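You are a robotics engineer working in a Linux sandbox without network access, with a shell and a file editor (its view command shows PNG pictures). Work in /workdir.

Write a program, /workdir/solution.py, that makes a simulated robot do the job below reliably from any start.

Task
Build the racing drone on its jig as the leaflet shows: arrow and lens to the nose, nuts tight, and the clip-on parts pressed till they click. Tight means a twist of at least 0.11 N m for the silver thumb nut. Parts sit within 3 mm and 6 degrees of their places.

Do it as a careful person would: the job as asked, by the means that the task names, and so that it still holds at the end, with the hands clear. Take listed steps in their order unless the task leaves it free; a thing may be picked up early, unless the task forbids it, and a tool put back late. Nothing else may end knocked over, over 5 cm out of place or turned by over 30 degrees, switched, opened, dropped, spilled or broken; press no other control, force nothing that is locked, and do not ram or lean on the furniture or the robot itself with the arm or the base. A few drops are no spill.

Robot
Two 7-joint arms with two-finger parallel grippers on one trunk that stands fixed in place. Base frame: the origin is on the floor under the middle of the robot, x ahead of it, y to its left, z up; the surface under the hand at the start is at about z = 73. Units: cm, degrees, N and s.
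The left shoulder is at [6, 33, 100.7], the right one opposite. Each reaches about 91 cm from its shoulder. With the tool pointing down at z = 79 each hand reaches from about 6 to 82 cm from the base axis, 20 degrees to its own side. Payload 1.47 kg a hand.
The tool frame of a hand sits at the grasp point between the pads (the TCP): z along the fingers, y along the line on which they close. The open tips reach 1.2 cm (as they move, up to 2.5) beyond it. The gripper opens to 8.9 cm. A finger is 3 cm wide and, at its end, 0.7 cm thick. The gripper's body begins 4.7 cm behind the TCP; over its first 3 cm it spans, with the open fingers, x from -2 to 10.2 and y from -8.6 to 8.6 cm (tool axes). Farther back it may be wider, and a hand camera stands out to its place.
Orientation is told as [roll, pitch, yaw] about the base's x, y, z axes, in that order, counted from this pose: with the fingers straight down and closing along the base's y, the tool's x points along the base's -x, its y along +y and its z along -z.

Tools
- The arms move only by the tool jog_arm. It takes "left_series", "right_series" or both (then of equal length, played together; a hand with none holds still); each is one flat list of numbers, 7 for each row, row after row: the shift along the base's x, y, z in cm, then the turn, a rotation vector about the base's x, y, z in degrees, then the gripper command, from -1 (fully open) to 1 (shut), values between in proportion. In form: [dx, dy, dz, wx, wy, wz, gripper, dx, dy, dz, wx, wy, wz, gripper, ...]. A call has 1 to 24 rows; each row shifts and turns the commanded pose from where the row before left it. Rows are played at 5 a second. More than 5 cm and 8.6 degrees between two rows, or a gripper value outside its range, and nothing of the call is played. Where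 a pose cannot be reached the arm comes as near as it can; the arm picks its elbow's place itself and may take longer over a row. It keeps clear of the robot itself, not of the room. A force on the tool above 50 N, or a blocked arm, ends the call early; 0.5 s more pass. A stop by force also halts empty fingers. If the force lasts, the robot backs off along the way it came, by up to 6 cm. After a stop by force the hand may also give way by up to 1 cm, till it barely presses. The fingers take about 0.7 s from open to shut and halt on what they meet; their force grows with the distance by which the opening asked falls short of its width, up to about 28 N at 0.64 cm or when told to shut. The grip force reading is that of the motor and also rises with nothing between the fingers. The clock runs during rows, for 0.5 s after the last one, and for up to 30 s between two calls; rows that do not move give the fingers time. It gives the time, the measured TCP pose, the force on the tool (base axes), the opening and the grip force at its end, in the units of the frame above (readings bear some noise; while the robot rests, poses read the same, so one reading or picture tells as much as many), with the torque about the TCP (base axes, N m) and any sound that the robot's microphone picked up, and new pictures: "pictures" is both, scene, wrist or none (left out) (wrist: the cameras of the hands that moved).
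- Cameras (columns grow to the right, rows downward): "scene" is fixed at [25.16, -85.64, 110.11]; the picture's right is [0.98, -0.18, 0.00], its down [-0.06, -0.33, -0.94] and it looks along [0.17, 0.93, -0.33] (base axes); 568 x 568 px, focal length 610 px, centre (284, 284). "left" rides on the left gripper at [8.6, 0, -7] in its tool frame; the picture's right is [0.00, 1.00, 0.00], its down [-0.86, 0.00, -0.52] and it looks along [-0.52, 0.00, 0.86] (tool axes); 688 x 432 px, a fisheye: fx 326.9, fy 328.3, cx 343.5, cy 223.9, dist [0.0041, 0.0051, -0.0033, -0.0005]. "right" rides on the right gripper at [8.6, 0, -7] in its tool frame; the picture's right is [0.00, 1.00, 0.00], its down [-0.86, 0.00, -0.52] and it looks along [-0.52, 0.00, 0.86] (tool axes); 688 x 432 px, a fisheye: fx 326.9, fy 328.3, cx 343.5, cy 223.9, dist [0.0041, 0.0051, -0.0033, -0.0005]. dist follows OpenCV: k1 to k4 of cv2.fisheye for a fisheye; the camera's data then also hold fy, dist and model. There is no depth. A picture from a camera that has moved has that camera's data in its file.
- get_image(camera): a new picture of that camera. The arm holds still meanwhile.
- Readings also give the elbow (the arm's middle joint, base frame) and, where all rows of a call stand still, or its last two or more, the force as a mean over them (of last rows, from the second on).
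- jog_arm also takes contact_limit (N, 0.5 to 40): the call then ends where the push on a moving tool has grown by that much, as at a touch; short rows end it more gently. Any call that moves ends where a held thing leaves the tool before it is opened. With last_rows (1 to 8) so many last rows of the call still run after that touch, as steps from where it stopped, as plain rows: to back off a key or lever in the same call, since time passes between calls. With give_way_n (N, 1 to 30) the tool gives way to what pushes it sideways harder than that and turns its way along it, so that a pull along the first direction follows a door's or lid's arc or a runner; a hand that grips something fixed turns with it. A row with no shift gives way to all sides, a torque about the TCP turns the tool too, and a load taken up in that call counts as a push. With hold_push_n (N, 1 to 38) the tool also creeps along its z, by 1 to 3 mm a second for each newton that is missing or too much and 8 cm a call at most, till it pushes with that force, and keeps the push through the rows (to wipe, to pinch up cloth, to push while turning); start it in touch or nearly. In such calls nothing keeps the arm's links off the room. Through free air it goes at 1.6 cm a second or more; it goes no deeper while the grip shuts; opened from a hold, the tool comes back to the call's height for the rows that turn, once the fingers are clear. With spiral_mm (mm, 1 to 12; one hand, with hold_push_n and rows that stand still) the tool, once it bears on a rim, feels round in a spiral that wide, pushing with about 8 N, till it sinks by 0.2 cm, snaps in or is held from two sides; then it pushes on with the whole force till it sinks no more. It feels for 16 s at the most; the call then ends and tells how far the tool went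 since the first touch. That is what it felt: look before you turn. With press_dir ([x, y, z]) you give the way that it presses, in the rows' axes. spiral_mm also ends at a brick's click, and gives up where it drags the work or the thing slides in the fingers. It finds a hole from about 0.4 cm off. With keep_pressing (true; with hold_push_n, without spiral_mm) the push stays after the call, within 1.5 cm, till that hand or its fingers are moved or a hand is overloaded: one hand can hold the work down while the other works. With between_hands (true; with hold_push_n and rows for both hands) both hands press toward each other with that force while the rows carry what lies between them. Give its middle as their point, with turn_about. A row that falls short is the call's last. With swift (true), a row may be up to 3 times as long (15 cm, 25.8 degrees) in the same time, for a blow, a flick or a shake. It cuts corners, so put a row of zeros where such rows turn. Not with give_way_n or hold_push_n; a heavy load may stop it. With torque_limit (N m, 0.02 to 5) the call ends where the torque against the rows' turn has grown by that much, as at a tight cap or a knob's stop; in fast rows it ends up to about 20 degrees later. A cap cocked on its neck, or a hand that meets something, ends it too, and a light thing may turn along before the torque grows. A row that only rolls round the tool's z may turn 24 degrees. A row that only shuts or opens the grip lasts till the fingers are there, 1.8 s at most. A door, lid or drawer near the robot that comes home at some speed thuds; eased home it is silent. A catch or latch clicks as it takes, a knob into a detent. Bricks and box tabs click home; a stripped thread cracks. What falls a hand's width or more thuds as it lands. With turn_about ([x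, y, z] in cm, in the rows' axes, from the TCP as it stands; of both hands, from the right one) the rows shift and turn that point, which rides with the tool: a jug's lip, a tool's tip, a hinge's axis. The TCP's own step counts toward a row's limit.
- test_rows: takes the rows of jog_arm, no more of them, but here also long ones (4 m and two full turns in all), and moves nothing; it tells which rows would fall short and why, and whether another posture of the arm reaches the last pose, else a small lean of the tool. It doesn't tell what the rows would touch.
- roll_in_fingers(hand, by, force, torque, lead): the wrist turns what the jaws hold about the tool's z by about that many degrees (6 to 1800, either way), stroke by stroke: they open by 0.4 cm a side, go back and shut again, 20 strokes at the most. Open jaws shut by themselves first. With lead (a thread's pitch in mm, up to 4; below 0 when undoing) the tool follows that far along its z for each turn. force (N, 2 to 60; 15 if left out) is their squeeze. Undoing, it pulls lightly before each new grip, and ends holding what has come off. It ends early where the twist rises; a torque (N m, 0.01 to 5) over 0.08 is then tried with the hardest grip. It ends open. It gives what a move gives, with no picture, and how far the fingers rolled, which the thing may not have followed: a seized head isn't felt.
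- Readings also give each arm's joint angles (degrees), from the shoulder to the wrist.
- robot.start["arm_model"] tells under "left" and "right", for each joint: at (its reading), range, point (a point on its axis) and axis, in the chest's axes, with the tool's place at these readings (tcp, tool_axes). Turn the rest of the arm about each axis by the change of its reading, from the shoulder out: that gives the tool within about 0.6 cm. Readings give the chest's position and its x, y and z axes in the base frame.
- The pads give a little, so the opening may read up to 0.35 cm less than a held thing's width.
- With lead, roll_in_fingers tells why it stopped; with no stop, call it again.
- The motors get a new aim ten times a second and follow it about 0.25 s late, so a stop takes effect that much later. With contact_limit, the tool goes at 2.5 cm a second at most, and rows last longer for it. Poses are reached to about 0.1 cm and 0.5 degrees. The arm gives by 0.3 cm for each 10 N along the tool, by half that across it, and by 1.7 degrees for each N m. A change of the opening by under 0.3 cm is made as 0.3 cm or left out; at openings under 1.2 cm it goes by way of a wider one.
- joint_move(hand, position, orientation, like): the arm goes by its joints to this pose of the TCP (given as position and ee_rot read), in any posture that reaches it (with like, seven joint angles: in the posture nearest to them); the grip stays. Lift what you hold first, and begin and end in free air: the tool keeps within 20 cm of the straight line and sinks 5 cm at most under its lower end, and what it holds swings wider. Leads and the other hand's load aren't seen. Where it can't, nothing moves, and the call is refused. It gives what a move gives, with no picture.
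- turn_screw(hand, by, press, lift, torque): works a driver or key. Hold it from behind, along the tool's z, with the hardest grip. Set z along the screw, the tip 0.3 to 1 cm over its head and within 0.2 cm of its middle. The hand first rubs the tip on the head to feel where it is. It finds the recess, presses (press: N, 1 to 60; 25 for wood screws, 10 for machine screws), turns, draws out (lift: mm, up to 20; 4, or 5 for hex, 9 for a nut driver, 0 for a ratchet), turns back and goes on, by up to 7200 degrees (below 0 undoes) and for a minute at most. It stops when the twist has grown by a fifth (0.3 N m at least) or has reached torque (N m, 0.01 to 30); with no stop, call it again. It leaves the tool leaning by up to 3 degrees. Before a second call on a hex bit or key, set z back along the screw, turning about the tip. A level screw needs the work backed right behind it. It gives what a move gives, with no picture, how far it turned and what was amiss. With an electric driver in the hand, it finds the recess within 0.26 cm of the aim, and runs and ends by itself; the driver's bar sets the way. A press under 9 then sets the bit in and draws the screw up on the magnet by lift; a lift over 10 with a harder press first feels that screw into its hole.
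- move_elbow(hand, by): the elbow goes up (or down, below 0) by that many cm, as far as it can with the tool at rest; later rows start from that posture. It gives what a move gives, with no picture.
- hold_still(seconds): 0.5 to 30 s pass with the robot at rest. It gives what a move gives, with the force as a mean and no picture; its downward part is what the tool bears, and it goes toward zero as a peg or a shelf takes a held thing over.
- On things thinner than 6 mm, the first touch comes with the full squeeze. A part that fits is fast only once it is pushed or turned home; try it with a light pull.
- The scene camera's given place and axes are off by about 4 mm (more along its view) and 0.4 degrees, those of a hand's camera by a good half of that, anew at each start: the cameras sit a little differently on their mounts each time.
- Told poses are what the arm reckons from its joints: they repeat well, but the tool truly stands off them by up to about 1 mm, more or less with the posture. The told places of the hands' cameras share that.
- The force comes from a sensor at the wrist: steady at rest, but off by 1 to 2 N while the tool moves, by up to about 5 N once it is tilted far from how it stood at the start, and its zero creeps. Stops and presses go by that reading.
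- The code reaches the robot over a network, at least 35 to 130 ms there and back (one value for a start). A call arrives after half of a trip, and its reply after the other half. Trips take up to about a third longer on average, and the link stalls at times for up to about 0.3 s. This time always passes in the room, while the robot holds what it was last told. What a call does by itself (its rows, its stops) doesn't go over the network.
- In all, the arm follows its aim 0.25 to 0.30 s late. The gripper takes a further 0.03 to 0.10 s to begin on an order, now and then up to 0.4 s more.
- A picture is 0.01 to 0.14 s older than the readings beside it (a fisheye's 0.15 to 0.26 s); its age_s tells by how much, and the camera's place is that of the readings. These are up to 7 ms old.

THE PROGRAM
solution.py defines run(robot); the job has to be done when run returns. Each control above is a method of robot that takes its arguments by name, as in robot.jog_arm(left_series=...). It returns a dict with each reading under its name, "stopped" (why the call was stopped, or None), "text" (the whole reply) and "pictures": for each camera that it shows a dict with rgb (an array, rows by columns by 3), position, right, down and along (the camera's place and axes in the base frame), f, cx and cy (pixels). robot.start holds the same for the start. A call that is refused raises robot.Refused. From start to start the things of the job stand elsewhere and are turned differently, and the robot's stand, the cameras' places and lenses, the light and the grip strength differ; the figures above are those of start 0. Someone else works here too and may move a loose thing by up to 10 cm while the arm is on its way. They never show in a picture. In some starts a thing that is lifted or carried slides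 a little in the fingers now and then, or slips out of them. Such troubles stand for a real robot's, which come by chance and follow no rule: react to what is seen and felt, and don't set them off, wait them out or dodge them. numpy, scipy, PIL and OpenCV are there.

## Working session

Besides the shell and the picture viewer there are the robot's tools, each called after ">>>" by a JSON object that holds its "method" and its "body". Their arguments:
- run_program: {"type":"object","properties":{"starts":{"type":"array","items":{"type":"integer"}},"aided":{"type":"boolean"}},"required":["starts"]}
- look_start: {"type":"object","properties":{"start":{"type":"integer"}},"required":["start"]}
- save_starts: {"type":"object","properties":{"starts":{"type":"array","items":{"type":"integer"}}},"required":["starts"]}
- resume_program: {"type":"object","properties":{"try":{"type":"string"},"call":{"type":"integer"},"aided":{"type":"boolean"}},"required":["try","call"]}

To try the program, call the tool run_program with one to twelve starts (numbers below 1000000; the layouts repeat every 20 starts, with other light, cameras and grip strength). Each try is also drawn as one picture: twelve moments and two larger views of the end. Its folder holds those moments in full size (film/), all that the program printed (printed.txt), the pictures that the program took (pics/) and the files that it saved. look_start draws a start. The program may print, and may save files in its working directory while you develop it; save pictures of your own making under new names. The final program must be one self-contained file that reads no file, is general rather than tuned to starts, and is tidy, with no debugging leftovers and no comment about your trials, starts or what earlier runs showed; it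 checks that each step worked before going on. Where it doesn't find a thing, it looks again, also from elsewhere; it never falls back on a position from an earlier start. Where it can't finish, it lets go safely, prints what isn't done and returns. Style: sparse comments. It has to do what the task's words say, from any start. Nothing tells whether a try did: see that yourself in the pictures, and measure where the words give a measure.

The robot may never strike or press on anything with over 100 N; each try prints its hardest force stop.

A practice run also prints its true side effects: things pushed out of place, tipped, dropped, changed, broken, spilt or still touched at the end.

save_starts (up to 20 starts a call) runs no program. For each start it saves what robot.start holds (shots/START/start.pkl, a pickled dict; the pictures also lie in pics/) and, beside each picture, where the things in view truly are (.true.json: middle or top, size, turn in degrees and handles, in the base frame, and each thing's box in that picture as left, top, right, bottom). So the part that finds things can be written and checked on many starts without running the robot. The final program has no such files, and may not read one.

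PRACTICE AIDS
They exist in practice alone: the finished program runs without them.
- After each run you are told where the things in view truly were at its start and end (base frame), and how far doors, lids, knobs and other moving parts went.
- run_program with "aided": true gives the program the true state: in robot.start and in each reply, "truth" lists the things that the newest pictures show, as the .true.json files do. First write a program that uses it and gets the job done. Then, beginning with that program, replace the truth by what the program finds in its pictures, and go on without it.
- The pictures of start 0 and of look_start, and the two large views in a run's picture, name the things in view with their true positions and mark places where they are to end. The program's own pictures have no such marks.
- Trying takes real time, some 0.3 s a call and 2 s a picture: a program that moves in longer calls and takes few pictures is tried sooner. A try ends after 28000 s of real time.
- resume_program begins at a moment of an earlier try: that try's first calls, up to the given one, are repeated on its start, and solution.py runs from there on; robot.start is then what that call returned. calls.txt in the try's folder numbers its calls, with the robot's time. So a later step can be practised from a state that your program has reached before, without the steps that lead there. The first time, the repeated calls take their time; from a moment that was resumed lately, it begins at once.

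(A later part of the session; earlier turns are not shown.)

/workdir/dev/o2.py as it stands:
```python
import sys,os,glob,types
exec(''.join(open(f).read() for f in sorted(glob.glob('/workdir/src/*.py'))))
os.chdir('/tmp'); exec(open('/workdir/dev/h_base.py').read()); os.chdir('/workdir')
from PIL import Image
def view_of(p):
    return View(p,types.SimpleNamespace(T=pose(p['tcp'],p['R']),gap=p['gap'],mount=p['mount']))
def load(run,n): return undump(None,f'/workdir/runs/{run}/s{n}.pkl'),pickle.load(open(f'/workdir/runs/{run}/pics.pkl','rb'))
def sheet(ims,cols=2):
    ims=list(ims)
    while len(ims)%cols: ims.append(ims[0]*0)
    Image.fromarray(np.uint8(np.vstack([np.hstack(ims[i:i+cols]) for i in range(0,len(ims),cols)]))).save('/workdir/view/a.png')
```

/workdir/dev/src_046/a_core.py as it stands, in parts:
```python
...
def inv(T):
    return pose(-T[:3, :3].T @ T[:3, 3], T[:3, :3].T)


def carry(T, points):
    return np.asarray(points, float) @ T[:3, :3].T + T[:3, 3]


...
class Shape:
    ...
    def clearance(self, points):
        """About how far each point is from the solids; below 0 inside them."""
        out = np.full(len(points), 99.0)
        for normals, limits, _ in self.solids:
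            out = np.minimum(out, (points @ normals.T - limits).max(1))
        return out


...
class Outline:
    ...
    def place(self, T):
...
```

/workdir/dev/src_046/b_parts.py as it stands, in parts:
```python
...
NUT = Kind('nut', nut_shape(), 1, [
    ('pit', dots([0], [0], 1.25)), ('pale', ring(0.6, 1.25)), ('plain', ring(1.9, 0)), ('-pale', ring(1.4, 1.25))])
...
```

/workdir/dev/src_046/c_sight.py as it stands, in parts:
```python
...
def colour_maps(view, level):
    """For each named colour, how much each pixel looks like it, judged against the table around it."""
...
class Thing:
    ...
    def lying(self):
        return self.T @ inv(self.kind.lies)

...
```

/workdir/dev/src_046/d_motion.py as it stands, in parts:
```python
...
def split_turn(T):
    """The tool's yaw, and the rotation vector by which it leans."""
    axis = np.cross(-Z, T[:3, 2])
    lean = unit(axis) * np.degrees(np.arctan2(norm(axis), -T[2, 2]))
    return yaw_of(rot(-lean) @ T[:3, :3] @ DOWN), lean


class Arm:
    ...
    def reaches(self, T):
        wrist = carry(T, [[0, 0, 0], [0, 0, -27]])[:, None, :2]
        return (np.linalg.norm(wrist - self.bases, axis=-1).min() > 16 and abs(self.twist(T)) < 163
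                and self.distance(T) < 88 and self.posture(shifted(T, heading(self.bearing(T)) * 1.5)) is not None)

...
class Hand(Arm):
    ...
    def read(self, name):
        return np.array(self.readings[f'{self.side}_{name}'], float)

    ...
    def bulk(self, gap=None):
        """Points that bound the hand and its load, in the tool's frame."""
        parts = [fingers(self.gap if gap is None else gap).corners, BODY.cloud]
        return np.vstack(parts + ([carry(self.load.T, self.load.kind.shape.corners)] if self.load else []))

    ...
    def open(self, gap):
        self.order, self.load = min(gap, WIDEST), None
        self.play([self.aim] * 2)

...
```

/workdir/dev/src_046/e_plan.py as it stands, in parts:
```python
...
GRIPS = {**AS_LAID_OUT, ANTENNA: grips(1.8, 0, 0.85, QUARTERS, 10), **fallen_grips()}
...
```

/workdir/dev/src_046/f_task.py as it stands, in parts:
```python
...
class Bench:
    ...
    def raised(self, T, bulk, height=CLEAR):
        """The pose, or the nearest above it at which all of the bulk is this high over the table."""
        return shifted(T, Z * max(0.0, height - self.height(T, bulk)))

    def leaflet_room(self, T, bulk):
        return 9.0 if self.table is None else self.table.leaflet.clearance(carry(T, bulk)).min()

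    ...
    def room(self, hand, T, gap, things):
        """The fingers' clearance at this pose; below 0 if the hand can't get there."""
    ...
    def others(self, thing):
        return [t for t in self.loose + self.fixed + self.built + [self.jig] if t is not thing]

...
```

>>> {"method": "run_program", "body": {"starts": [114,116,117,118,119,120,121,122,123,126]}}

```text
start 114: the program ran to its end; ended at 1620 s after 552 calls; force stops 0; side effects: none; picture: runs/046_start114/film.png
truly, at the start (base frame, cm): red motor arm middle [29.6, 25.4, 74.5], turned -91.0 degrees; blue motor arm middle [24.2, -11.5, 74.5], turned 99.0 degrees; red motor arm middle [38.9, 26.6, 74.5], turned 147.0 degrees; blue motor arm middle [33.7, -12.8, 74.5], turned -90.0 degrees; gold clamp plate middle [50.3, 31.5, 74.3], turned -89.0 degrees; green speed board middle [53.4, 22.7, 73.4], turned -160.0 degrees; purple flight board middle [27.1, 9.2, 73.4], turned 119.0 degrees; drone top deck middle [50.3, -16.2, 74.7], turned -4.0 degrees; orange camera pod middle [25.8, -2.1, 74.3], turned -94.0 degrees; green antenna mount middle [40.0, -20.9, 73.9], turned -39.0 degrees; silver thumb nut middle [43.2, -10.6, 73.6], turned 66.0 degrees; silver thumb nut middle [45.7, 19.8, 73.6], turned -9.0 degrees; silver thumb nut middle [54.5, -6.6, 73.6], turned 77.0 degrees; silver thumb nut middle [30.6, 2.6, 73.6], turned 136.0 degrees; yellow clip-in battery middle [57.6, 14.4, 74.6], turned 14.0 degrees; red quick-release propeller middle [36.5, 42.6, 73.8], turned -126.0 degrees
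truly, at the end (base frame, cm): red motor arm middle [38.5, 12.9, 76.2], turned 135.0 degrees; blue motor arm middle [48.4, 13.0, 76.2], turned 46.0 degrees; red motor arm middle [48.5, 3.0, 76.2], turned -46.0 degrees; blue motor arm middle [38.5, 3.1, 76.2], turned -135.0 degrees; gold clamp plate middle [43.6, 8.0, 75.4], turned -90.0 degrees; green speed board middle [43.5, 8.0, 76.0], turned -90.0 degrees; drone top deck middle [43.4, 8.0, 77.3], turned -90.0 degrees; orange camera pod middle [37.2, 8.0, 76.1], turned -90.0 degrees; green antenna mount middle [49.3, 8.0, 77.7], turned 90.0 degrees; silver thumb nut middle [40.8, 10.7, 79.3], turned 63.0 degrees; silver thumb nut middle [40.8, 5.3, 79.3], turned -70.0 degrees; silver thumb nut middle [46.2, 10.7, 79.3], turned 74.0 degrees; silver thumb nut middle [46.2, 5.3, 79.3], turned 84.0 degrees; yellow clip-in battery middle [43.4, 8.0, 80.3], turned 90.0 degrees; red quick-release propeller middle [51.3, 1.1, 77.9], turned 175.0 degrees; blue quick-release propeller middle [36.4, -0.3, 77.9], turned 25.0 degrees
the grip on the blue arm is amiss
the red propeller has slid in the fingers
The drone is built.

start 116: the program ran to its end; ended at 1724 s after 583 calls; force stops 0; side effects: none; picture: runs/046_start116/film.png
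truly, at the start (base frame, cm): red motor arm middle [33.8, 35.1, 74.5], turned -95.0 degrees; blue motor arm middle [29.6, -13.4, 74.5], turned 55.0 degrees; red motor arm middle [37.9, 22.3, 74.5], turned -161.0 degrees; blue motor arm middle [37.6, -3.5, 74.5], turned -178.0 degrees; gold clamp plate middle [49.4, 26.9, 74.3], turned -102.0 degrees; green speed board middle [46.3, 38.4, 73.4], turned -57.0 degrees; purple flight board middle [55.2, 39.4, 73.4], turned -17.0 degrees; drone top deck middle [42.1, -12.4, 74.7], turned 50.0 degrees; orange camera pod middle [22.5, 9.5, 74.3], turned -40.0 degrees; green antenna mount middle [58.8, 17.1, 73.9], turned 42.0 degrees; silver thumb nut middle [28.9, 9.4, 73.6], turned 105.0 degrees; silver thumb nut middle [29.8, 5.4, 73.6], turned 61.0 degrees; silver thumb nut middle [58.4, 8.1, 73.6], turned 2.0 degrees; silver thumb nut middle [48.1, -20.6, 73.6], turned 115.0 degrees; yellow clip-in battery middle [54.4, -14.7, 74.6], turned -7.0 degrees; red quick-release propeller middle [32.9, 50.4, 73.8], turned 47.0 degrees
truly, at the end (base frame, cm): red motor arm middle [38.6, 13.0, 76.2], turned 135.0 degrees; blue motor arm middle [38.6, 3.0, 76.2], turned -135.0 degrees; red motor arm middle [48.5, 3.1, 76.2], turned -45.0 degrees; blue motor arm middle [48.4, 13.1, 76.2], turned 47.0 degrees; gold clamp plate middle [43.5, 8.0, 75.4], turned -90.0 degrees; drone top deck middle [43.5, 8.0, 77.3], turned 90.0 degrees; orange camera pod middle [37.2, 8.0, 76.1], turned -91.0 degrees; green antenna mount middle [49.3, 8.0, 77.7], turned 0.0 degrees; silver thumb nut middle [46.2, 5.3, 79.3], turned 41.0 degrees; silver thumb nut middle [40.8, 5.3, 79.3], turned 23.0 degrees; silver thumb nut middle [46.2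, 10.7, 79.3], turned -40.0 degrees; silver thumb nut middle [40.8, 10.7, 79.3], turned 99.0 degrees; yellow clip-in battery middle [43.5, 8.0, 80.3], turned -90.0 degrees; red quick-release propeller middle [51.1, -1.0, 77.9], turned -35.0 degrees; blue quick-release propeller middle [36.4, 0.6, 77.9], turned 85.0 degrees; red quick-release propeller middle [34.5, 16.4, 77.9], turned -125.0 degrees
the blue arm slipped out of the fingers
the red propeller slipped out of the fingers
The drone is built.

start 117: the program ran to its end; ended at 682 s after 307 calls; force stops 0; side effects: none; picture: runs/046_start117/film.png
truly, at the start (base frame, cm): red motor arm middle [32.3, 30.8, 74.5], turned 89.0 degrees; blue motor arm middle [34.1, -15.0, 74.5], turned -39.0 degrees; red motor arm middle [41.8, 35.3, 74.5], turned 122.0 degrees; blue motor arm middle [48.2, -16.0, 74.5], turned 175.0 degrees; gold clamp plate middle [65.3, 29.5, 74.3], turned -77.0 degrees; green speed board middle [28.7, 51.8, 73.4], turned 98.0 degrees; purple flight board middle [55.1, 42.5, 73.4], turned -91.0 degrees; drone top deck middle [58.8, -8.1, 74.7], turned -90.0 degrees; orange camera pod middle [55.6, 29.5, 74.3], turned -117.0 degrees; green antenna mount middle [46.0, -21.2, 73.9], turned 165.0 degrees; silver thumb nut middle [39.6, 25.8, 73.6], turned 121.0 degrees; silver thumb nut middle [51.4, -8.4, 73.6], turned -120.0 degrees; silver thumb nut middle [35.0, 18.5, 73.6], turned -84.0 degrees; silver thumb nut middle [67.7, -0.4, 73.6], turned 66.0 degrees; yellow clip-in battery middle [65.1, 12.9, 74.6], turned -8.0 degrees; red quick-release propeller middle [40.1, 55.0, 73.8], turned -77.0 degrees
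truly, at the end (base frame, cm): red motor arm middle [43.5, 18.0, 76.2], turned 135.0 degrees; blue motor arm middle [53.5, 18.0, 76.2], turned 44.0 degrees; red motor arm middle [53.6, 8.2, 76.2], turned -42.0 degrees; blue motor arm middle [43.7, 8.0, 76.2], turned -133.0 degrees; gold clamp plate middle [48.5, 13.0, 75.4], turned -90.0 degrees; drone top deck middle [48.6, 13.1, 77.3], turned -90.0 degrees; orange camera pod middle [42.2, 13.1, 76.1], turned -90.0 degrees; green antenna mount middle [54.3, 13.1, 77.7], turned -180.0 degrees; silver thumb nut middle [39.6, 25.8, 73.6], turned 121.0 degrees; silver thumb nut middle [51.4, -8.4, 73.6], turned -120.0 degrees; silver thumb nut middle [45.8, 10.4, 79.4], turned 163.0 degrees; silver thumb nut middle [67.7, -0.4, 73.6], turned 66.0 degrees; yellow clip-in battery middle [65.1, 12.9, 74.6], turned -8.0 degrees; red quick-release propeller middle [40.1, 55.0, 73.8], turned -77.0 degrees; blue quick-release propeller middle [48.4, -37.8, 73.8], turned -87.0 degrees; red quick-release propeller middle [58.9, 56.1, 73.8], turned 152.0 degrees
the arm was stopped on its way
the arm was stopped on its way
the arm was stopped on its way
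the arm was stopped on its way
the arm was stopped on its way
the nut could not be put in
the arm was stopped on its way
Not done: nut, nut, nut, nut, battery, blue propeller, red propeller, blue propeller, red propeller

start 118: the program ran to its end; ended at 1646 s after 547 calls; force stops 0; side effects: none; picture: runs/046_start118/film.png
truly, at the start (base frame, cm): red motor arm middle [39.4, 27.8, 74.5], turned 82.0 degrees; blue motor arm middle [42.5, -7.8, 74.5], turned -91.0 degrees; red motor arm middle [74.0, 22.2, 74.5], turned 115.0 degrees; blue motor arm middle [82.1, -18.9, 74.5], turned -177.0 degrees; gold clamp plate middle [61.5, 32.0, 74.3], turned -103.0 degrees; green speed board middle [74.7, 32.6, 73.4], turned 3.0 degrees; purple flight board middle [58.8, 51.6, 73.4], turned -178.0 degrees; drone top deck middle [51.6, -8.8, 74.7], turned 17.0 degrees; orange camera pod middle [39.7, 4.1, 74.3], turned -160.0 degrees; green antenna mount middle [46.2, -18.4, 73.9], turned 128.0 degrees; silver thumb nut middle [72.3, -11.6, 73.6], turned -81.0 degrees; silver thumb nut middle [63.5, -11.3, 73.6], turned 144.0 degrees; silver thumb nut middle [45.5, 19.3, 73.6], turned -35.0 degrees; silver thumb nut middle [72.3, -15.8, 73.6], turned 34.0 degrees; yellow clip-in battery middle [74.5, 2.4, 74.6], turned 106.0 degrees; red quick-release propeller middle [45.8, 53.8, 73.8], turned -46.0 degrees
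truly, at the end (base frame, cm): red motor arm middle [53.5, 17.9, 76.2], turned 135.0 degrees; blue motor arm middle [53.5, 8.1, 76.2], turned -135.0 degrees; red motor arm middle [63.4, 8.1, 76.2], turned -45.0 degrees; blue motor arm middle [63.4, 18.1, 76.2], turned 46.0 degrees; gold clamp plate middle [58.4, 13.0, 75.4], turned -90.0 degrees; green speed board middle [58.4, 13.0, 76.0], turned -90.0 degrees; purple flight board middle [58.4, 13.0, 76.8], turned -90.0 degrees; drone top deck middle [58.5, 13.0, 77.3], turned 90.0 degrees; orange camera pod middle [52.1, 13.0, 76.1], turned -90.0 degrees; green antenna mount middle [64.3, 13.0, 77.7], turned 90.0 degrees; silver thumb nut middle [61.2, 15.7, 79.3], turned -97.0 degrees; silver thumb nut middle [61.2, 10.3, 79.3], turned 135.0 degrees; silver thumb nut middle [55.8, 10.3, 79.3], turned -68.0 degrees; silver thumb nut middle [55.8, 15.7, 79.3], turned 32.0 degrees; yellow clip-in battery middle [58.5, 13.0, 80.3], turned 90.0 degrees; red quick-release propeller middle [49.3, 20.7, 77.9], turned -95.0 degrees
The drone is built.

start 119: the program ran to its end; ended at 1587 s after 523 calls; force stops 0; side effects: none; picture: runs/046_start119/film.png
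truly, at the start (base frame, cm): red motor arm middle [29.4, 31.5, 74.5], turned -84.0 degrees; blue motor arm middle [33.3, -15.6, 74.5], turned -97.0 degrees; red motor arm middle [47.1, 28.3, 74.5], turned 116.0 degrees; blue motor arm middle [44.5, -24.0, 74.5], turned -93.0 degrees; gold clamp plate middle [58.9, 28.1, 74.3], turned -112.0 degrees; green speed board middle [37.4, 27.4, 73.4], turned 161.0 degrees; purple flight board middle [53.4, 18.4, 73.4], turned 1.0 degrees; drone top deck middle [56.0, -23.1, 74.7], turned 158.0 degrees; orange camera pod middle [31.9, 19.9, 74.3], turned -124.0 degrees; green antenna mount middle [44.3, 14.1, 74.0], turned 163.0 degrees; silver thumb nut middle [64.5, 13.1, 73.6], turned 31.0 degrees; silver thumb nut middle [31.4, 11.7, 73.6], turned -170.0 degrees; silver thumb nut middle [67.8, -6.0, 73.6], turned -5.0 degrees; silver thumb nut middle [63.5, -19.1, 73.6], turned 98.0 degrees; yellow clip-in battery middle [63.5, 5.2, 74.6], turned 61.0 degrees; red quick-release propeller middle [40.4, 48.2, 73.8], turned -79.0 degrees
truly, at the end (base frame, cm): red motor arm middle [53.5, -1.9, 76.2], turned -45.0 degrees; blue motor arm middle [43.5, -1.9, 76.2], turned -136.0 degrees; red motor arm middle [43.6, 8.0, 76.2], turned 135.0 degrees; blue motor arm middle [53.5, 8.0, 76.2], turned 45.0 degrees; gold clamp plate middle [48.5, 3.0, 75.4], turned 180.0 degrees; green speed board middle [48.5, 3.0, 76.0], turned 90.0 degrees; purple flight board middle [48.5, 3.0, 76.8], turned -90.0 degrees; drone top deck middle [48.5, 3.0, 77.3], turned 90.0 degrees; orange camera pod middle [42.2, 3.1, 76.1], turned -90.0 degrees; green antenna mount middle [54.3, 3.0, 77.7], turned -91.0 degrees; silver thumb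 nut middle [51.2, 5.7, 79.3], turned -7.0 degrees; silver thumb nut middle [45.8, 5.7, 79.3], turned 91.0 degrees; yellow clip-in battery middle [48.5, 3.0, 80.3], turned 90.0 degrees; red quick-release propeller middle [39.5, 11.4, 77.9], turned -130.0 degrees; blue quick-release propeller middle [57.4, 10.5, 77.9], turned 24.0 degrees; red quick-release propeller middle [57.6, -5.3, 77.9], turned 57.0 degrees
The drone is built.

start 120: the program ran to its end; ended at 1511 s after 612 calls; force stops 0; side effects: none; picture: runs/046_start120/film.png
truly, at the start (base frame, cm): red motor arm middle [34.0, 32.0, 74.5], turned -77.0 degrees; blue motor arm middle [38.4, -20.7, 74.5], turned 179.0 degrees; red motor arm middle [75.0, 40.6, 74.5], turned -65.0 degrees; blue motor arm middle [40.9, 0.8, 74.5], turned -178.0 degrees; gold clamp plate middle [57.9, 29.1, 74.3], turned -107.0 degrees; green speed board middle [66.2, 39.9, 73.4], turned 169.0 degrees; purple flight board middle [47.5, 30.3, 73.4], turned -33.0 degrees; drone top deck middle [44.7, -13.1, 74.7], turned -179.0 degrees; orange camera pod middle [32.7, 14.6, 74.3], turned 37.0 degrees; green antenna mount middle [32.0, 20.6, 73.9], turned -174.0 degrees; silver thumb nut middle [33.7, 9.7, 73.6], turned -15.0 degrees; silver thumb nut middle [51.8, -0.3, 73.6], turned 22.0 degrees; silver thumb nut middle [52.5, -12.0, 73.6], turned 124.0 degrees; silver thumb nut middle [64.9, -5.7, 73.6], turned 76.0 degrees; yellow clip-in battery middle [63.0, 14.1, 74.6], turned -165.0 degrees; red quick-release propeller middle [44.3, 45.9, 73.8], turned -14.0 degrees
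truly, at the end (base frame, cm): red motor arm middle [53.5, 8.0, 76.2], turned -44.0 degrees; blue motor arm middle [53.4, 18.0, 76.2], turned 46.0 degrees; red motor arm middle [43.5, 17.9, 76.3], turned 135.0 degrees; blue motor arm middle [43.5, 8.0, 76.2], turned -135.0 degrees; gold clamp plate middle [48.5, 12.9, 75.4], turned -90.0 degrees; drone top deck middle [48.5, 13.0, 77.3], turned 90.0 degrees; orange camera pod middle [42.2, 13.0, 76.1], turned -90.0 degrees; green antenna mount middle [54.3, 13.0, 77.7], turned 0.0 degrees; silver thumb nut middle [51.2, 10.3, 79.3], turned -55.0 degrees; silver thumb nut middle [45.8, 10.3, 79.3], turned -9.0 degrees; silver thumb nut middle [52.5, -12.0, 73.6], turned 124.0 degrees; silver thumb nut middle [51.2, 15.7, 79.3], turned 35.0 degrees; yellow clip-in battery middle [63.0, 14.1, 74.6], turned -165.0 degrees; red quick-release propeller middle [44.3, 45.9, 73.8], turned -14.0 degrees; blue quick-release propeller middle [41.0, -34.3, 73.8], turned 10.0 degrees; red quick-release propeller middle [59.1, 61.4, 73.8], turned -163.0 degrees
the blue arm slipped out of the fingers
the deck has slid in the fingers
the nut is no longer where it was
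the nut is no longer where it was
the nut is no longer where it was
the nut is no longer where it was
the nut is no longer where it was
the nut is no longer where it was
the nut is no longer where it was
the nut is no longer where it was
the nut could not be put in
Not done: nut, battery, blue propeller, red propeller, blue propeller, red propeller

start 121: the program ran to its end; ended at 1543 s after 504 calls; force stops 0; side effects: none; picture: runs/046_start121/film.png
truly, at the start (base frame, cm): red motor arm middle [34.8, 28.9, 74.5], turned 99.0 degrees; blue motor arm middle [35.6, -9.8, 74.5], turned 92.0 degrees; red motor arm middle [42.1, 25.8, 74.5], turned 84.0 degrees; blue motor arm middle [43.8, -9.0, 74.5], turned -113.0 degrees; gold clamp plate middle [65.4, 32.6, 74.3], turned -87.0 degrees; green speed board middle [68.4, -3.1, 73.4], turned 52.0 degrees; purple flight board middle [37.4, 9.1, 73.4], turned 101.0 degrees; drone top deck middle [59.5, -14.5, 74.7], turned -142.0 degrees; orange camera pod middle [39.8, 1.8, 74.3], turned 127.0 degrees; green antenna mount middle [33.3, 18.5, 73.9], turned 46.0 degrees; silver thumb nut middle [71.6, -11.7, 73.6], turned 2.0 degrees; silver thumb nut middle [71.1, -16.4, 73.6], turned -46.0 degrees; silver thumb nut middle [33.1, 0.1, 73.6], turned -145.0 degrees; silver thumb nut middle [40.7, -20.4, 73.6], turned 3.0 degrees; yellow clip-in battery middle [70.4, 21.5, 74.6], turned 177.0 degrees; red quick-release propeller middle [38.6, 44.5, 73.8], turned -69.0 degrees
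truly, at the end (base frame, cm): red motor arm middle [48.4, 12.9, 76.2], turned 136.0 degrees; blue motor arm middle [58.3, 13.1, 76.2], turned 47.0 degrees; red motor arm middle [58.4, 3.0, 76.2], turned -45.0 degrees; blue motor arm middle [48.5, 3.0, 76.2], turned -135.0 degrees; gold clamp plate middle [53.5, 8.0, 75.4], turned -90.0 degrees; green speed board middle [53.5, 8.0, 76.0], turned 91.0 degrees; purple flight board middle [53.5, 8.0, 76.8], turned -89.0 degrees; drone top deck middle [53.5, 8.0, 77.3], turned -90.0 degrees; orange camera pod middle [47.2, 8.0, 76.1], turned -90.0 degrees; green antenna mount middle [59.3, 8.0, 77.7], turned 90.0 degrees; silver thumb nut middle [56.2, 10.7, 79.3], turned -50.0 degrees; silver thumb nut middle [50.8, 5.3, 79.3], turned -146.0 degrees; silver thumb nut middle [50.8, 10.7, 79.3], turned -20.0 degrees; yellow clip-in battery middle [53.5, 8.0, 80.3], turned 90.0 degrees; red quick-release propeller middle [44.4, 16.2, 77.9], turned -124.0 degrees; blue quick-release propeller middle [45.9, 0.9, 77.9], turned 114.0 degrees
The drone is built.

start 122: the program ran to its end; ended at 1572 s after 525 calls; force stops 0; side effects: none; picture: runs/046_start122/film.png
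truly, at the start (base frame, cm): red motor arm middle [26.4, 17.0, 74.5], turned -64.0 degrees; blue motor arm middle [25.1, -20.7, 74.5], turned -79.0 degrees; red motor arm middle [28.5, 33.1, 74.5], turned 87.0 degrees; blue motor arm middle [34.3, -15.5, 74.5], turned -92.0 degrees; gold clamp plate middle [52.2, 26.6, 74.3], turned -68.0 degrees; green speed board middle [41.4, 29.9, 73.4], turned -108.0 degrees; purple flight board middle [35.4, 19.0, 73.4], turned -32.0 degrees; drone top deck middle [45.8, -14.9, 74.7], turned 89.0 degrees; orange camera pod middle [34.5, 36.6, 74.3], turned -15.0 degrees; green antenna mount middle [25.9, -4.1, 73.9], turned -138.0 degrees; silver thumb nut middle [35.2, -25.0, 73.6], turned -179.0 degrees; silver thumb nut middle [47.7, 15.4, 73.6], turned 157.0 degrees; silver thumb nut middle [25.4, -11.3, 73.6], turned 163.0 degrees; silver thumb nut middle [61.1, -7.8, 73.6], turned -17.0 degrees; yellow clip-in battery middle [60.4, 11.5, 74.6], turned 9.0 degrees; red quick-release propeller middle [35.6, 51.6, 73.8], turned 106.0 degrees
truly, at the end (base frame, cm): red motor arm middle [48.4, -1.9, 76.2], turned -45.0 degrees; blue motor arm middle [48.4, 8.1, 76.2], turned 45.0 degrees; red motor arm middle [38.5, 8.0, 76.2], turned 135.0 degrees; blue motor arm middle [38.5, -1.9, 76.2], turned -136.0 degrees; gold clamp plate middle [43.5, 3.0, 75.4], turned -90.0 degrees; green speed board middle [43.5, 3.0, 76.0], turned -90.0 degrees; purple flight board middle [43.5, 3.0, 76.8], turned -90.0 degrees; drone top deck middle [43.4, 3.1, 77.3], turned 90.0 degrees; orange camera pod middle [37.1, 3.0, 76.1], turned -90.0 degrees; green antenna mount middle [49.3, 3.0, 77.7], turned -90.0 degrees; silver thumb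 nut middle [40.8, 5.7, 79.3], turned 171.0 degrees; silver thumb nut middle [40.8, 0.3, 79.3], turned 94.0 degrees; silver thumb nut middle [46.2, 5.7, 79.3], turned 152.0 degrees; silver thumb nut middle [46.2, 0.3, 79.3], turned -123.0 degrees; yellow clip-in battery middle [43.4, 3.1, 80.3], turned 90.0 degrees; red quick-release propeller middle [36.2, 10.1, 77.9], turned 25.0 degrees
The drone is built.

start 123: the program ran to its end; ended at 1598 s after 528 calls; force stops 0; side effects: none; picture: runs/046_start123/film.png
truly, at the start (base frame, cm): red motor arm middle [25.5, 0.2, 74.5], turned 89.0 degrees; blue motor arm middle [26.1, -19.0, 74.5], turned -83.0 degrees; red motor arm middle [35.0, 13.9, 74.5], turned 46.0 degrees; blue motor arm middle [34.2, -25.9, 74.5], turned -102.0 degrees; gold clamp plate middle [54.0, 19.5, 74.3], turned -91.0 degrees; green speed board middle [32.0, 26.1, 73.4], turned -60.0 degrees; purple flight board middle [66.2, 15.5, 73.4], turned -150.0 degrees; drone top deck middle [49.2, -27.2, 74.7], turned -25.0 degrees; orange camera pod middle [60.4, 3.4, 74.3], turned -82.0 degrees; green antenna mount middle [46.5, 15.2, 73.9], turned -74.0 degrees; silver thumb nut middle [57.7, -15.0, 73.6], turned 10.0 degrees; silver thumb nut middle [30.7, 2.0, 73.6], turned -157.0 degrees; silver thumb nut middle [48.8, -52.0, 73.6], turned 132.0 degrees; silver thumb nut middle [37.8, -15.3, 73.6], turned -128.0 degrees; yellow clip-in battery middle [46.9, -17.0, 74.6], turned -88.0 degrees; red quick-release propeller middle [36.5, 41.8, 73.8], turned 161.0 degrees
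truly, at the end (base frame, cm): red motor arm middle [48.5, -6.9, 76.2], turned -45.0 degrees; blue motor arm middle [48.5, 3.1, 76.2], turned 45.0 degrees; red motor arm middle [38.5, 2.9, 76.2], turned 136.0 degrees; blue motor arm middle [38.6, -6.9, 76.2], turned -134.0 degrees; gold clamp plate middle [43.5, -2.0, 75.4], turned -90.0 degrees; green speed board middle [43.5, -2.0, 76.0], turned -90.0 degrees; purple flight board middle [43.5, -2.0, 76.8], turned -90.0 degrees; drone top deck middle [43.6, -2.0, 77.3], turned -90.0 degrees; orange camera pod middle [37.2, -2.0, 76.1], turned -90.0 degrees; green antenna mount middle [49.3, -2.0, 77.7], turned 89.0 degrees; silver thumb nut middle [46.2, 0.7, 79.3], turned -10.0 degrees; silver thumb nut middle [40.8, -4.7, 79.3], turned 173.0 degrees; silver thumb nut middle [40.8, 0.7, 79.3], turned 159.0 degrees; silver thumb nut middle [46.2, -4.7, 79.3], turned -169.0 degrees; yellow clip-in battery middle [43.6, -2.0, 80.3], turned -90.0 degrees; red quick-release propeller middle [36.3, 6.6, 77.9], turned 116.0 degrees
The drone is built.

start 126: the program ran to its end; ended at 1376 s after 510 calls; force stops 0; side effects: none; picture: runs/046_start126/film.png
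truly, at the start (base frame, cm): red motor arm middle [45.7, 20.5, 74.5], turned -175.0 degrees; blue motor arm middle [26.7, -14.5, 74.5], turned 70.0 degrees; red motor arm middle [33.4, 25.5, 74.5], turned 54.0 degrees; blue motor arm middle [35.3, -18.3, 74.5], turned -71.0 degrees; gold clamp plate middle [57.2, 29.2, 74.3], turned -76.0 degrees; green speed board middle [25.2, 18.3, 73.4], turned 180.0 degrees; purple flight board middle [59.3, 13.5, 73.4], turned 87.0 degrees; drone top deck middle [51.0, -16.6, 74.7], turned 78.0 degrees; orange camera pod middle [26.5, 7.7, 74.3], turned 49.0 degrees; green antenna mount middle [45.1, -9.2, 73.9], turned 175.0 degrees; silver thumb nut middle [28.0, 0.6, 73.6], turned 143.0 degrees; silver thumb nut middle [67.6, -18.6, 73.6], turned -13.0 degrees; silver thumb nut middle [31.8, 13.6, 73.6], turned -127.0 degrees; silver thumb nut middle [66.3, -14.5, 73.6], turned -141.0 degrees; yellow clip-in battery middle [56.8, -6.4, 74.6], turned -120.0 degrees; red quick-release propeller middle [29.8, 41.1, 73.8], turned -98.0 degrees
truly, at the end (base frame, cm): red motor arm middle [48.5, 3.1, 76.2], turned -44.0 degrees; blue motor arm middle [48.3, 13.1, 76.2], turned 48.0 degrees; red motor arm middle [38.5, 12.9, 76.3], turned 136.0 degrees; blue motor arm middle [38.6, 2.9, 76.2], turned -134.0 degrees; gold clamp plate middle [43.5, 7.9, 75.4], turned -90.0 degrees; drone top deck middle [43.5, 8.0, 77.3], turned 90.0 degrees; orange camera pod middle [37.2, 8.0, 76.1], turned -90.0 degrees; green antenna mount middle [49.3, 8.0, 77.7], turned 89.0 degrees; silver thumb nut middle [46.2, 5.3, 79.3], turned 135.0 degrees; silver thumb nut middle [46.2, 10.7, 79.3], turned -14.0 degrees; silver thumb nut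 middle [40.8, 5.3, 79.3], turned -158.0 degrees; silver thumb nut middle [66.3, -14.5, 73.6], turned -141.0 degrees; yellow clip-in battery middle [56.8, -6.4, 74.6], turned -120.0 degrees; red quick-release propeller middle [29.8, 41.1, 73.8], turned -98.0 degrees; blue quick-release propeller middle [33.1, -34.2, 73.8], turned 35.0 degrees; red quick-release propeller middle [55.7, 42.7, 73.8], turned -161.0 degrees
the grip on the nut is amiss
no nut is within reach
no nut is within reach
no nut is within reach
no nut is within reach
no nut is within reach
the nut could not be put in
Not done: nut, battery, blue propeller, red propeller, blue propeller, red propeller
```

```bash
cd /workdir && n=$(grep -n "TROUBLE" runs/046_start117/log.txt | head -1 | cut -d: -f1); sed -n "$((n-22)),$((n+16))p" runs/046_start117/log.txt | cut -c1-260
```

```text
# load sup 0.80 [ 0.11  0.    0.02 -0.01  0.19  0.01] sup 0.80 [ 0.01 -0.01  0.13 -0.01  0.13  0.07]
261 left jog_arm {'left_series': 12} -> [45.86 10.29 84.93] [  -0.3    0.1 -119.6] F[ 0.1 -0.4  0.3] M[ 0.05  0.01 -0.02] gap 1.75 
262 pic 65
# load sup 0.77 [-0.03 -0.02  0.   -0.    0.1  -0.03] sup 0.92 [-0.14 -0.02  0.14  0.1   1.91 -0.02]
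# jig sup 0.86 [-0.    0.01 -0.   -0.02  0.01 -0.04]
263 left jog_arm {'left_series': 3, 'contact_limit': 8} -> [45.84 10.29 83.41] [  -0.3    0.1 -119.6] F[ 0.2 -0.4  0.3] M[ 0.05  0.04 -0.02] gap 1.75 
# aligned [-0.01  0.01  1.71  0.15  0.14  0.16]
264 left jog_arm {'left_series': 13, 'contact_limit': 5} -> [45.86 10.28 82.24] [  -0.3    0.1 -119.6] F[ 0.4 -0.4  0.5] M[ 0.04  0.05 -0.03] gap 1.75 stopped in row 11 (left hand): TOUCH
# lowered [ 0.01 -0.    0.54  0.15  0.14  0.16] [ 0.4 -0.4  0.5]
265 left roll_in_fingers {'by': 1800, 'force': 15, 'torque': 0.16, 'lead': 0.8} -> [45.85 10.41 81.87] [  0.4  -0.2 -49.6] F[ 0.3 -0.4  0.1] M[ 0.05  0.05 -0.03] gap 2.75 
    fingers rolled: 1190.0 | strokes: 7 | {'stopped': None, 'clock': 600.6, 'fingers rolled': 1190.0, 'strokes': 7}
266 left roll_in_fingers {'by': 710.0, 'force': 15, 'torque': 0.16, 'lead': 0.8} -> [45.83 10.44 81.63] [  0.   -0.4 -40.2] F[-0.1 -0.3  0. ] M[ 0.05 -0.01 -0.03] gap 2.67 
    fingers rolled: 710.0 | strokes: 5 | {'stopped': None, 'clock': 648.6, 'fingers rolled': 710.0, 'strokes': 5}
# rolled 1900.0
267 left jog_arm {'left_series': 2} -> [45.83 10.44 81.63] [  0.   -0.4 -40.2] F[-0.1 -0.3  0.1] M[ 0.04 -0.02 -0.03] gap 2.67 
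268 left jog_arm {'left_series': 4} -> [45.83 10.49 86.08] [  0.   -0.4 -40.2] F[-0.1 -0.2  0. ] M[ 0.01 -0.01 -0.03] gap 2.67 
269 left jog_arm {'left_series': 2} -> [45.76 10.43 86.07] [  0.   -0.3 -40.2] F[ 0.1 -0.3  0.1] M[ 0.04  0.01 -0.03] gap 8.88 
270 pic 66
# check sup 0.75 [ 0.02  0.01 -0.08  0.17  0.27  0.14]
271 left jog_arm {'left_series': 2} -> [45.83 10.5  88.33] [  0.   -0.4 -40.2] F[-0.1 -0.2  0. ] M[ 0.02 -0.02 -0.03] gap 8.88 
272 left jog_arm {'left_series': 15} -> [43.52  8.21 88.22] [  0.1  -0.4 -80.7] F[-0.2 -0.3  0.2] M[ 0.04 -0.03 -0.03] gap 8.88 
    left hand out of reach, approached as far as the arm can: row 7 (row 7: joint 7 at its end (1 is at the shoulder); short by 0.6 cm and 7.0 degrees)
# TROUBLE the arm was stopped on its way
273 left jog_arm {'left_series': 2} -> [43.47  8.2  88.22] [  0.1  -0.3 -80.8] F[ 0.  -0.2  0. ] M[ 0.02  0.01 -0.03] gap 8.88 
274 left jog_arm {'left_series': 3} -> [43.47  8.2  88.21] [  0.1  -0.3 -80.8] F[ 0.1 -0.2  0.1] M[ 0.03  0.01 -0.03] gap 8.88 
275 left jog_arm {'left_series': 2} -> [43.47  8.2  88.21] [  0.1  -0.3 -80.8] F[ 0.1 -0.4  0. ] M[ 0.05  0.01 -0.03] gap 8.88 
276 left jog_arm {'left_series': 10} -> [43.47  8.2  88.21] [  0.1  -0.3 -80.8] F[ 0.  -0.3  0. ] M[ 0.04  0.   -0.03] gap 8.88 
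    left hand out of reach, approached as far as the arm can: row 1 (row 1: joint 7 at its end (1 is at the shoulder); short by 0.5 cm and 7.0 degrees)
# TROUBLE the arm was stopped on its way
277 left jog_arm {'left_series': 2} -> [43.47  8.2  88.21] [  0.1  -0.3 -80.8] F[ 0.1 -0.3  0. ] M[ 0.04  0.01 -0.03] gap 8.88 
278 left jog_arm {'left_series': 3} -> [43.47  8.2  88.21] [  0.1  -0.3 -80.8] F[ 0.  -0.4  0. ] M[ 0.06  0.   -0.02] gap 8.88 
279 left jog_arm {'left_series': 2} -> [43.47  8.2  88.21] [  0.1  -0.3 -80.8] F[ 0.  -0.3 -0.1] M[ 0.04  0.   -0.03] gap 8.88 
280 left jog_arm {'left_series': 10} -> [43.47  8.2  88.21] [  0.1  -0.3 -80.8] F[-0.1 -0.1 -0.1] M[ 0.02 -0.01 -0.03] gap 8.88 
    left hand out of reach, approached as far as the arm can: row 1 (row 1: joint 7 at its end (1 is at the shoulder); short by 0.5 cm and 7.0 degrees)
# TROUBLE the arm was stopped on its way
281 left jog_arm {'left_series': 2} -> [43.47  8.2  88.21] [  0.1  -0.3 -80.8] F[ 0.1 -0.3  0. ] M[ 0.03  0.01 -0.02] gap 8.88 
282 left jog_arm {'left_series': 3} -> [43.47  8.2  88.21] [  0.1  -0.3 -80.8] F[-0.1 -0.3  0.1] M[ 0.04 -0.01 -0.03] gap 8.88 
283 left jog_arm {'left_series': 2} -> [43.47  8.2  88.21] [  0.1  -0.3 -80.8] F[ 0.  -0.1  0. ] M[ 0.02  0.   -0.02] gap 8.88 
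284 left jog_arm {'left_series': 10} -> [43.47  8.2  88.21] [  0.1  -0.3 -80.8] F[ 0.  -0.3  0. ] M[ 0.04 -0.01 -0.03] gap 8.88 
```

```bash
cd /workdir && n=$(grep -n "TROUBLE the nut is no" runs/046_start120/log.txt | head -1 | cut -d: -f1); sed -n "$((n-5)),\$p" runs/046_start120/log.txt | grep -v "joint_move\|jog_arm" | grep "^#\|refine nut" | head -24| cut -c1-200; grep "refine nut" runs/046_start120/log.txt | head -4;echo; n=$(grep -n "TROUBLE" runs/046_start126/log.txt | head -1 | cut -d: -f1); sed -n "$((n-14)),$((n+2))p" runs/046_start126/log.txt | cut -c1-200;  sed -n "$((n)),\$p" runs/046_start126/log.txt | grep "^#\|refine nut" | head -12 | cut -c1-200; grep "refine nut" runs/046_start126/log.txt | head -4
```

```text
# spot nut score 0.87 sup 0.00 [64.9  -5.63 73.01] -0.1
# TROUBLE the nut is no longer where it was
  refine nut 0.89 sup 0.00 [65.22 -5.6  73.01] -0.0
  refine nut 0.85 sup 0.00 [ 52.48 -11.93  73.01] 0.4
# survey 7 of 7 8
# step nut right 0
# spot nut score 0.89 sup 0.00 [65.22 -5.6  73.01] -0.0
# TROUBLE the nut is no longer where it was
  refine nut 0.94 sup 0.00 [65.05 -5.59 73.01] -0.0
  refine nut 0.84 sup 0.00 [ 52.53 -11.9   73.01] 0.5
# survey 7 of 7 8
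# step nut right 0
# spot nut score 0.94 sup 0.00 [65.05 -5.59 73.01] -0.0
# TROUBLE the nut is no longer where it was
  refine nut 0.87 sup 0.00 [64.91 -5.59 73.01] 0.0
  refine nut 0.85 sup 0.00 [ 52.44 -11.92  73.01] 0.5
# survey 7 of 7 8
# step nut left 0
# spot nut score 1.01 sup 0.96 [64.96 -5.64 73.01] 0.3 nut:0.96/1.01 1:0.70/1.00 2:0.59/1.00 3:0.77/0.97
# touch 0.02 [ 0.05 -0.05 -0.02 -0.1   0.2   0.09]
# grip gap 1.80 [-0.05  0.02  0.06  0.22  0.01  0.09]
# load sup 0.80 [ 0.02 -0.04  0.   -0.01  0.12  0.05] sup 0.79 [ 0.   -0.04  0.02 -0.02  0.11  0.04]
# load sup 0.90 [-0.04  0.01  0.01  0.02  0.11  0.1 ] sup 0.97 [-0.14  0.    0.13  0.06  0.85  0.13]
# jig sup 0.84 [-0.01 -0.03  0.04  0.01  0.05  0.01]
  refine nut 0.94 sup 0.00 [34.1   9.99 73.  ] 0.5
  refine nut 0.92 sup 0.00 [65.36 -5.51 73.  ] 0.3
  refine nut 0.92 sup 0.00 [52.15 -0.05 73.  ] 0.2
  refine nut 0.86 sup 0.00 [ 52.97 -11.81  73.  ] 0.2

352 right jog_arm {'right_series': 2} -> [43.45 -5.36 86.38] [  0.   20.2 -44.8] F[ 0.5 -0.2  0. ] M[0.03 0.05 0.01] gap 8.88 
# step nut left 0
353 right jog_arm {'right_series': 2} -> [43.43 -5.37 88.72] [  0.   20.1 -44.8] F[ 0.4 -0.4 -0.3] M[0.08 0.05 0.  ] gap 8.88 
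354 right joint_move {} -> [ 22.08 -59.98 109.  ] [  -0.2    0.1 -180. ] F[ 0.9 -0.3  0. ] M[ 0.04  0.12 -0.01] gap 8.88 
355 left joint_move {} -> [42.89 -4.76 88.27] [-0.2  0.1 75. ] F[ 0.  -0.1 -0.6] M[0.02 0.02 0.  ] gap 8.88 
356 pic 79
# spot nut score 1.01 sup 0.96 [42.74 -4.86 72.97] -0.7 nut:0.96/1.01 1:0.78/1.01 2:0.56/1.00 3:0.77/1.01
357 left jog_arm {'left_series': 5, 'contact_limit': 8} -> [42.77 -4.86 79.73] [-0.1  0.1 75. ] F[ 0.2  0.  -0.8] M[0.01 0.04 0.  ] gap 2.76 
358 left jog_arm {'left_series': 14, 'contact_limit': 3} -> [42.75 -4.87 75.42] [-0.1  0.1 75. ] F[-0.1 -0.1 -0.5] M[0.01 0.   0.  ] gap 2.76 stopped in row 13 (left hand): TOUCH
# touch -0.06 [ 0.   -0.01  0.06  0.1   0.1   0.25]
359 left jog_arm {'left_series': 2} -> [42.75 -4.86 75.93] [-0.1  0.1 75. ] F[ 0.   0.  -0.8] M[0.02 0.01 0.  ] gap 2.76 
360 left jog_arm {'left_series': 2} -> [42.75 -4.86 76.04] [-0.2  0.1 75. ] F[ 0.4 -0.5 -1. ] M[ 0.09  0.07 -0.01] gap 0.00 
# grip gap 0.00 [-0.01  0.01  0.06  0.14 -0.04  0.25]
361 left jog_arm {'left_series': 2} -> [42.75 -4.86 76.04] [-0.2  0.1 75. ] F[ 0.2 -0.3 -1.1] M[0.06 0.04 0.  ] gap 2.80 
# TROUBLE the grip on the nut is amiss
362 left jog_arm {'left_series': 2} -> [42.75 -4.86 76.04] [-0.2  0.1 75. ] F[-0.1 -0.4 -0.8] M[ 0.07  0.   -0.01] gap 2.80 
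363 left jog_arm {'left_series': 5} -> [42.71 -4.85 86.  ] [-0.2  0.1 75. ] F[ 0.1 -0.3 -1.1] M[0.06 0.02 0.  ] gap 2.80 
# TROUBLE the grip on the nut is amiss
  refine nut 0.95 sup 0.00 [50.15 -4.22 72.98] -0.0
  refine nut 0.92 sup 0.00 [ 66.4  -14.4   72.98] -0.3
# survey 7 of 7 8
# step nut left 0
# spot nut score 0.94 sup 0.94 [49.91 -4.39 72.97] -1.4 nut:0.94/0.94 1:0.77/0.85 2:0.58/0.87 3:0.75/0.78
# touch -0.07 [ 0.01 -0.    0.07 -0.1  -0.    0.12]
# grip gap 1.72 [ 0.04 -0.    0.03 -0.   -0.1   0.12]
# load sup 0.87 [ 0.05  0.04  0.01 -0.    0.22  0.06] sup 0.87 [0.02 0.04 0.04 0.01 0.19 0.04]
# load sup 0.83 [-0.02  0.01  0.01  0.    0.05  0.06] sup 0.88 [-0.14  0.01  0.15  0.02  1.    0.07]
# jig sup 0.85 [ 0.01 -0.01 -0.   -0.01 -0.01  0.04]
# aligned [-0.01  0.01  1.66  0.13 -0.11  0.02]
  refine nut 0.97 sup 0.00 [28.2  1.  73. ] 0.9
  refine nut 0.91 sup 0.00 [ 67.61 -18.19  73.  ] 0.2
  refine nut 0.90 sup 0.00 [ 66.34 -14.18  73.  ] -0.2
  refine nut 0.82 sup 0.00 [31.71 13.75 73.  ] -0.4
```

```bash
cd /workdir && n=$(grep -n "TROUBLE the nut is no" runs/046_start120/log.txt | head -1 | cut -d: -f1); sed -n "$((n-5)),$((n))p" runs/046_start120/log.txt | cut -c1-160; grep -n "STATE\|TROUBLE\|step nut\|fetch" runs/046_start120/log.txt | sed -n '22,60p' | cut -c1-100; grep -n "STATE s1[0-9]\|TROUBLE\|step nut\|fetch\|survey\|spot nut" runs/046_start126/log.txt | cut -c1-120 | head -32
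```

```text
400 left jog_arm {'left_series': 2} -> [51.16 10.31 88.29] [-0.1 -1.3 12.3] F[-0.3  0.3  0.3] M[-0.02 -0.02 -0.01] gap 8.88 
401 left joint_move {} -> [ 21.93  59.97 109.02] [   0.     0.2 -179.8] F[-0.1 -0.1  0.2] M[ 0.01  0.02 -0.01] gap 8.88 
402 right joint_move {} -> [64.95 -5.6  88.23] [  0.    0.  119.9] F[ 0.1 -0.6 -0.3] M[0.07 0.02 0.  ] gap 8.88 
403 pic 92
# spot nut score 0.87 sup 0.00 [64.9  -5.63 73.01] -0.1
# TROUBLE the nut is no longer where it was
668:# step nut right 0
672:# TROUBLE the nut is no longer where it was
702:# step nut right 0
706:# TROUBLE the nut is no longer where it was
736:# step nut left 0
772:# STATE s13.pkl call 491
773:# step nut right 0
779:# TROUBLE the nut is no longer where it was
808:# step nut right 0
812:# TROUBLE the nut is no longer where it was
841:# step nut right 0
845:# TROUBLE the nut is no longer where it was
874:# step nut right 0
878:# TROUBLE the nut is no longer where it was
907:# step nut right 0
911:# TROUBLE the nut is no longer where it was
43:# survey 19 of 19 8
256:# fetch flight board left -10 [59.16 13.5  72.98] [49.2  24.   72.98] False
305:# fetch antenna left 44 [45.06 -8.97 72.98] [46.   27.2  72.98] True
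420:# STATE s10.pkl call 269
421:# step nut right 0
425:# spot nut score 0.85 sup 0.92 [31.74 13.71 72.97] 0.6
501:# STATE s11.pkl call 318
502:# step nut left 0
507:# spot nut score 1.00 sup 0.97 [27.91  0.58 72.97] -0.4
536:# STATE s12.pkl call 338
537:# fetch nut right 20 [ 67.64 -18.43  72.98] [42.8  -4.8  72.98] False
542:# spot nut score 1.01 sup 0.84 [ 67.59 -18.53  72.97] 0.7
556:# step nut left 0
561:# spot nut score 1.01 sup 0.96 [42.74 -4.86 72.97] -0.7 nut:0.96/1.01 1:0.78/1.01 2:0.56/1.00 3:0.77/1.01
569:# TROUBLE the grip on the nut is amiss
598:# survey 7 of 7 8
599:# step nut left 0
603:# spot nut score 0.94 sup 0.94 [49.91 -4.39 72.97] -1.4 nut:0.94/0.94 1:0.77/0.85 2:0.58/0.87 3:0.75/0.78
634:# STATE s13.pkl call 402
635:# TROUBLE no nut is within reach
663:# survey 6 of 6 8
664:# TROUBLE no nut is within reach
692:# survey 6 of 6 8
693:# TROUBLE no nut is within reach
721:# survey 6 of 6 8
722:# TROUBLE no nut is within reach
750:# survey 6 of 6 8
751:# TROUBLE no nut is within reach
```

```bash
cd /workdir && cat > /tmp/v.py <<'E'
exec(open('/workdir/dev/o2.py').read())
b,P=load('046_start120',12)
v=view_of(P[92]); m=colour_maps(v,b.level)
g=lambda a:np.dstack([np.uint8(255*np.clip(np.float32(a),0,1))]*3)
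sheet([P[92]['rgb'],g(m['pale']),g(m['plain']),g(m['bare'])])
print(NUT.spots)
b,P=load('046_start126',13)
t=[t for t in b.loose if t.kind is NUT][0]; print(t.place, carry(inv(b.jig.T),t.place), b.table.leaflet.clearance(t.place[None]))
for h in b.hands:
    for gr in GRIPS[NUT]:
        T=t.lying@gr.T; bulk=h.bulk(2.8)
        r=b.room(h,T,gr.width+1,b.others(t))
        if b.leaflet_room(T,bulk)>0: print(h.side,gr.pitch,round(split_turn(T)[0]),h.reaches(T),h.reaches(b.raised(T,bulk)),round(b.leaflet_room(T,bulk),1),round(r,2))
E
python /tmp/v.py | cut -c1-150 | grep -v "^ *\[" | head -50
```

```text
left -20 60 False False 0.6 -1.0
left -32 60 False False 0.3 -1.0
left 32 -120 False False 0.3 -1.0
right -20 60 True True 0.6 -1.0
right -32 60 True True 0.3 -1.0
right 32 -120 True True 0.3 -1.0
```

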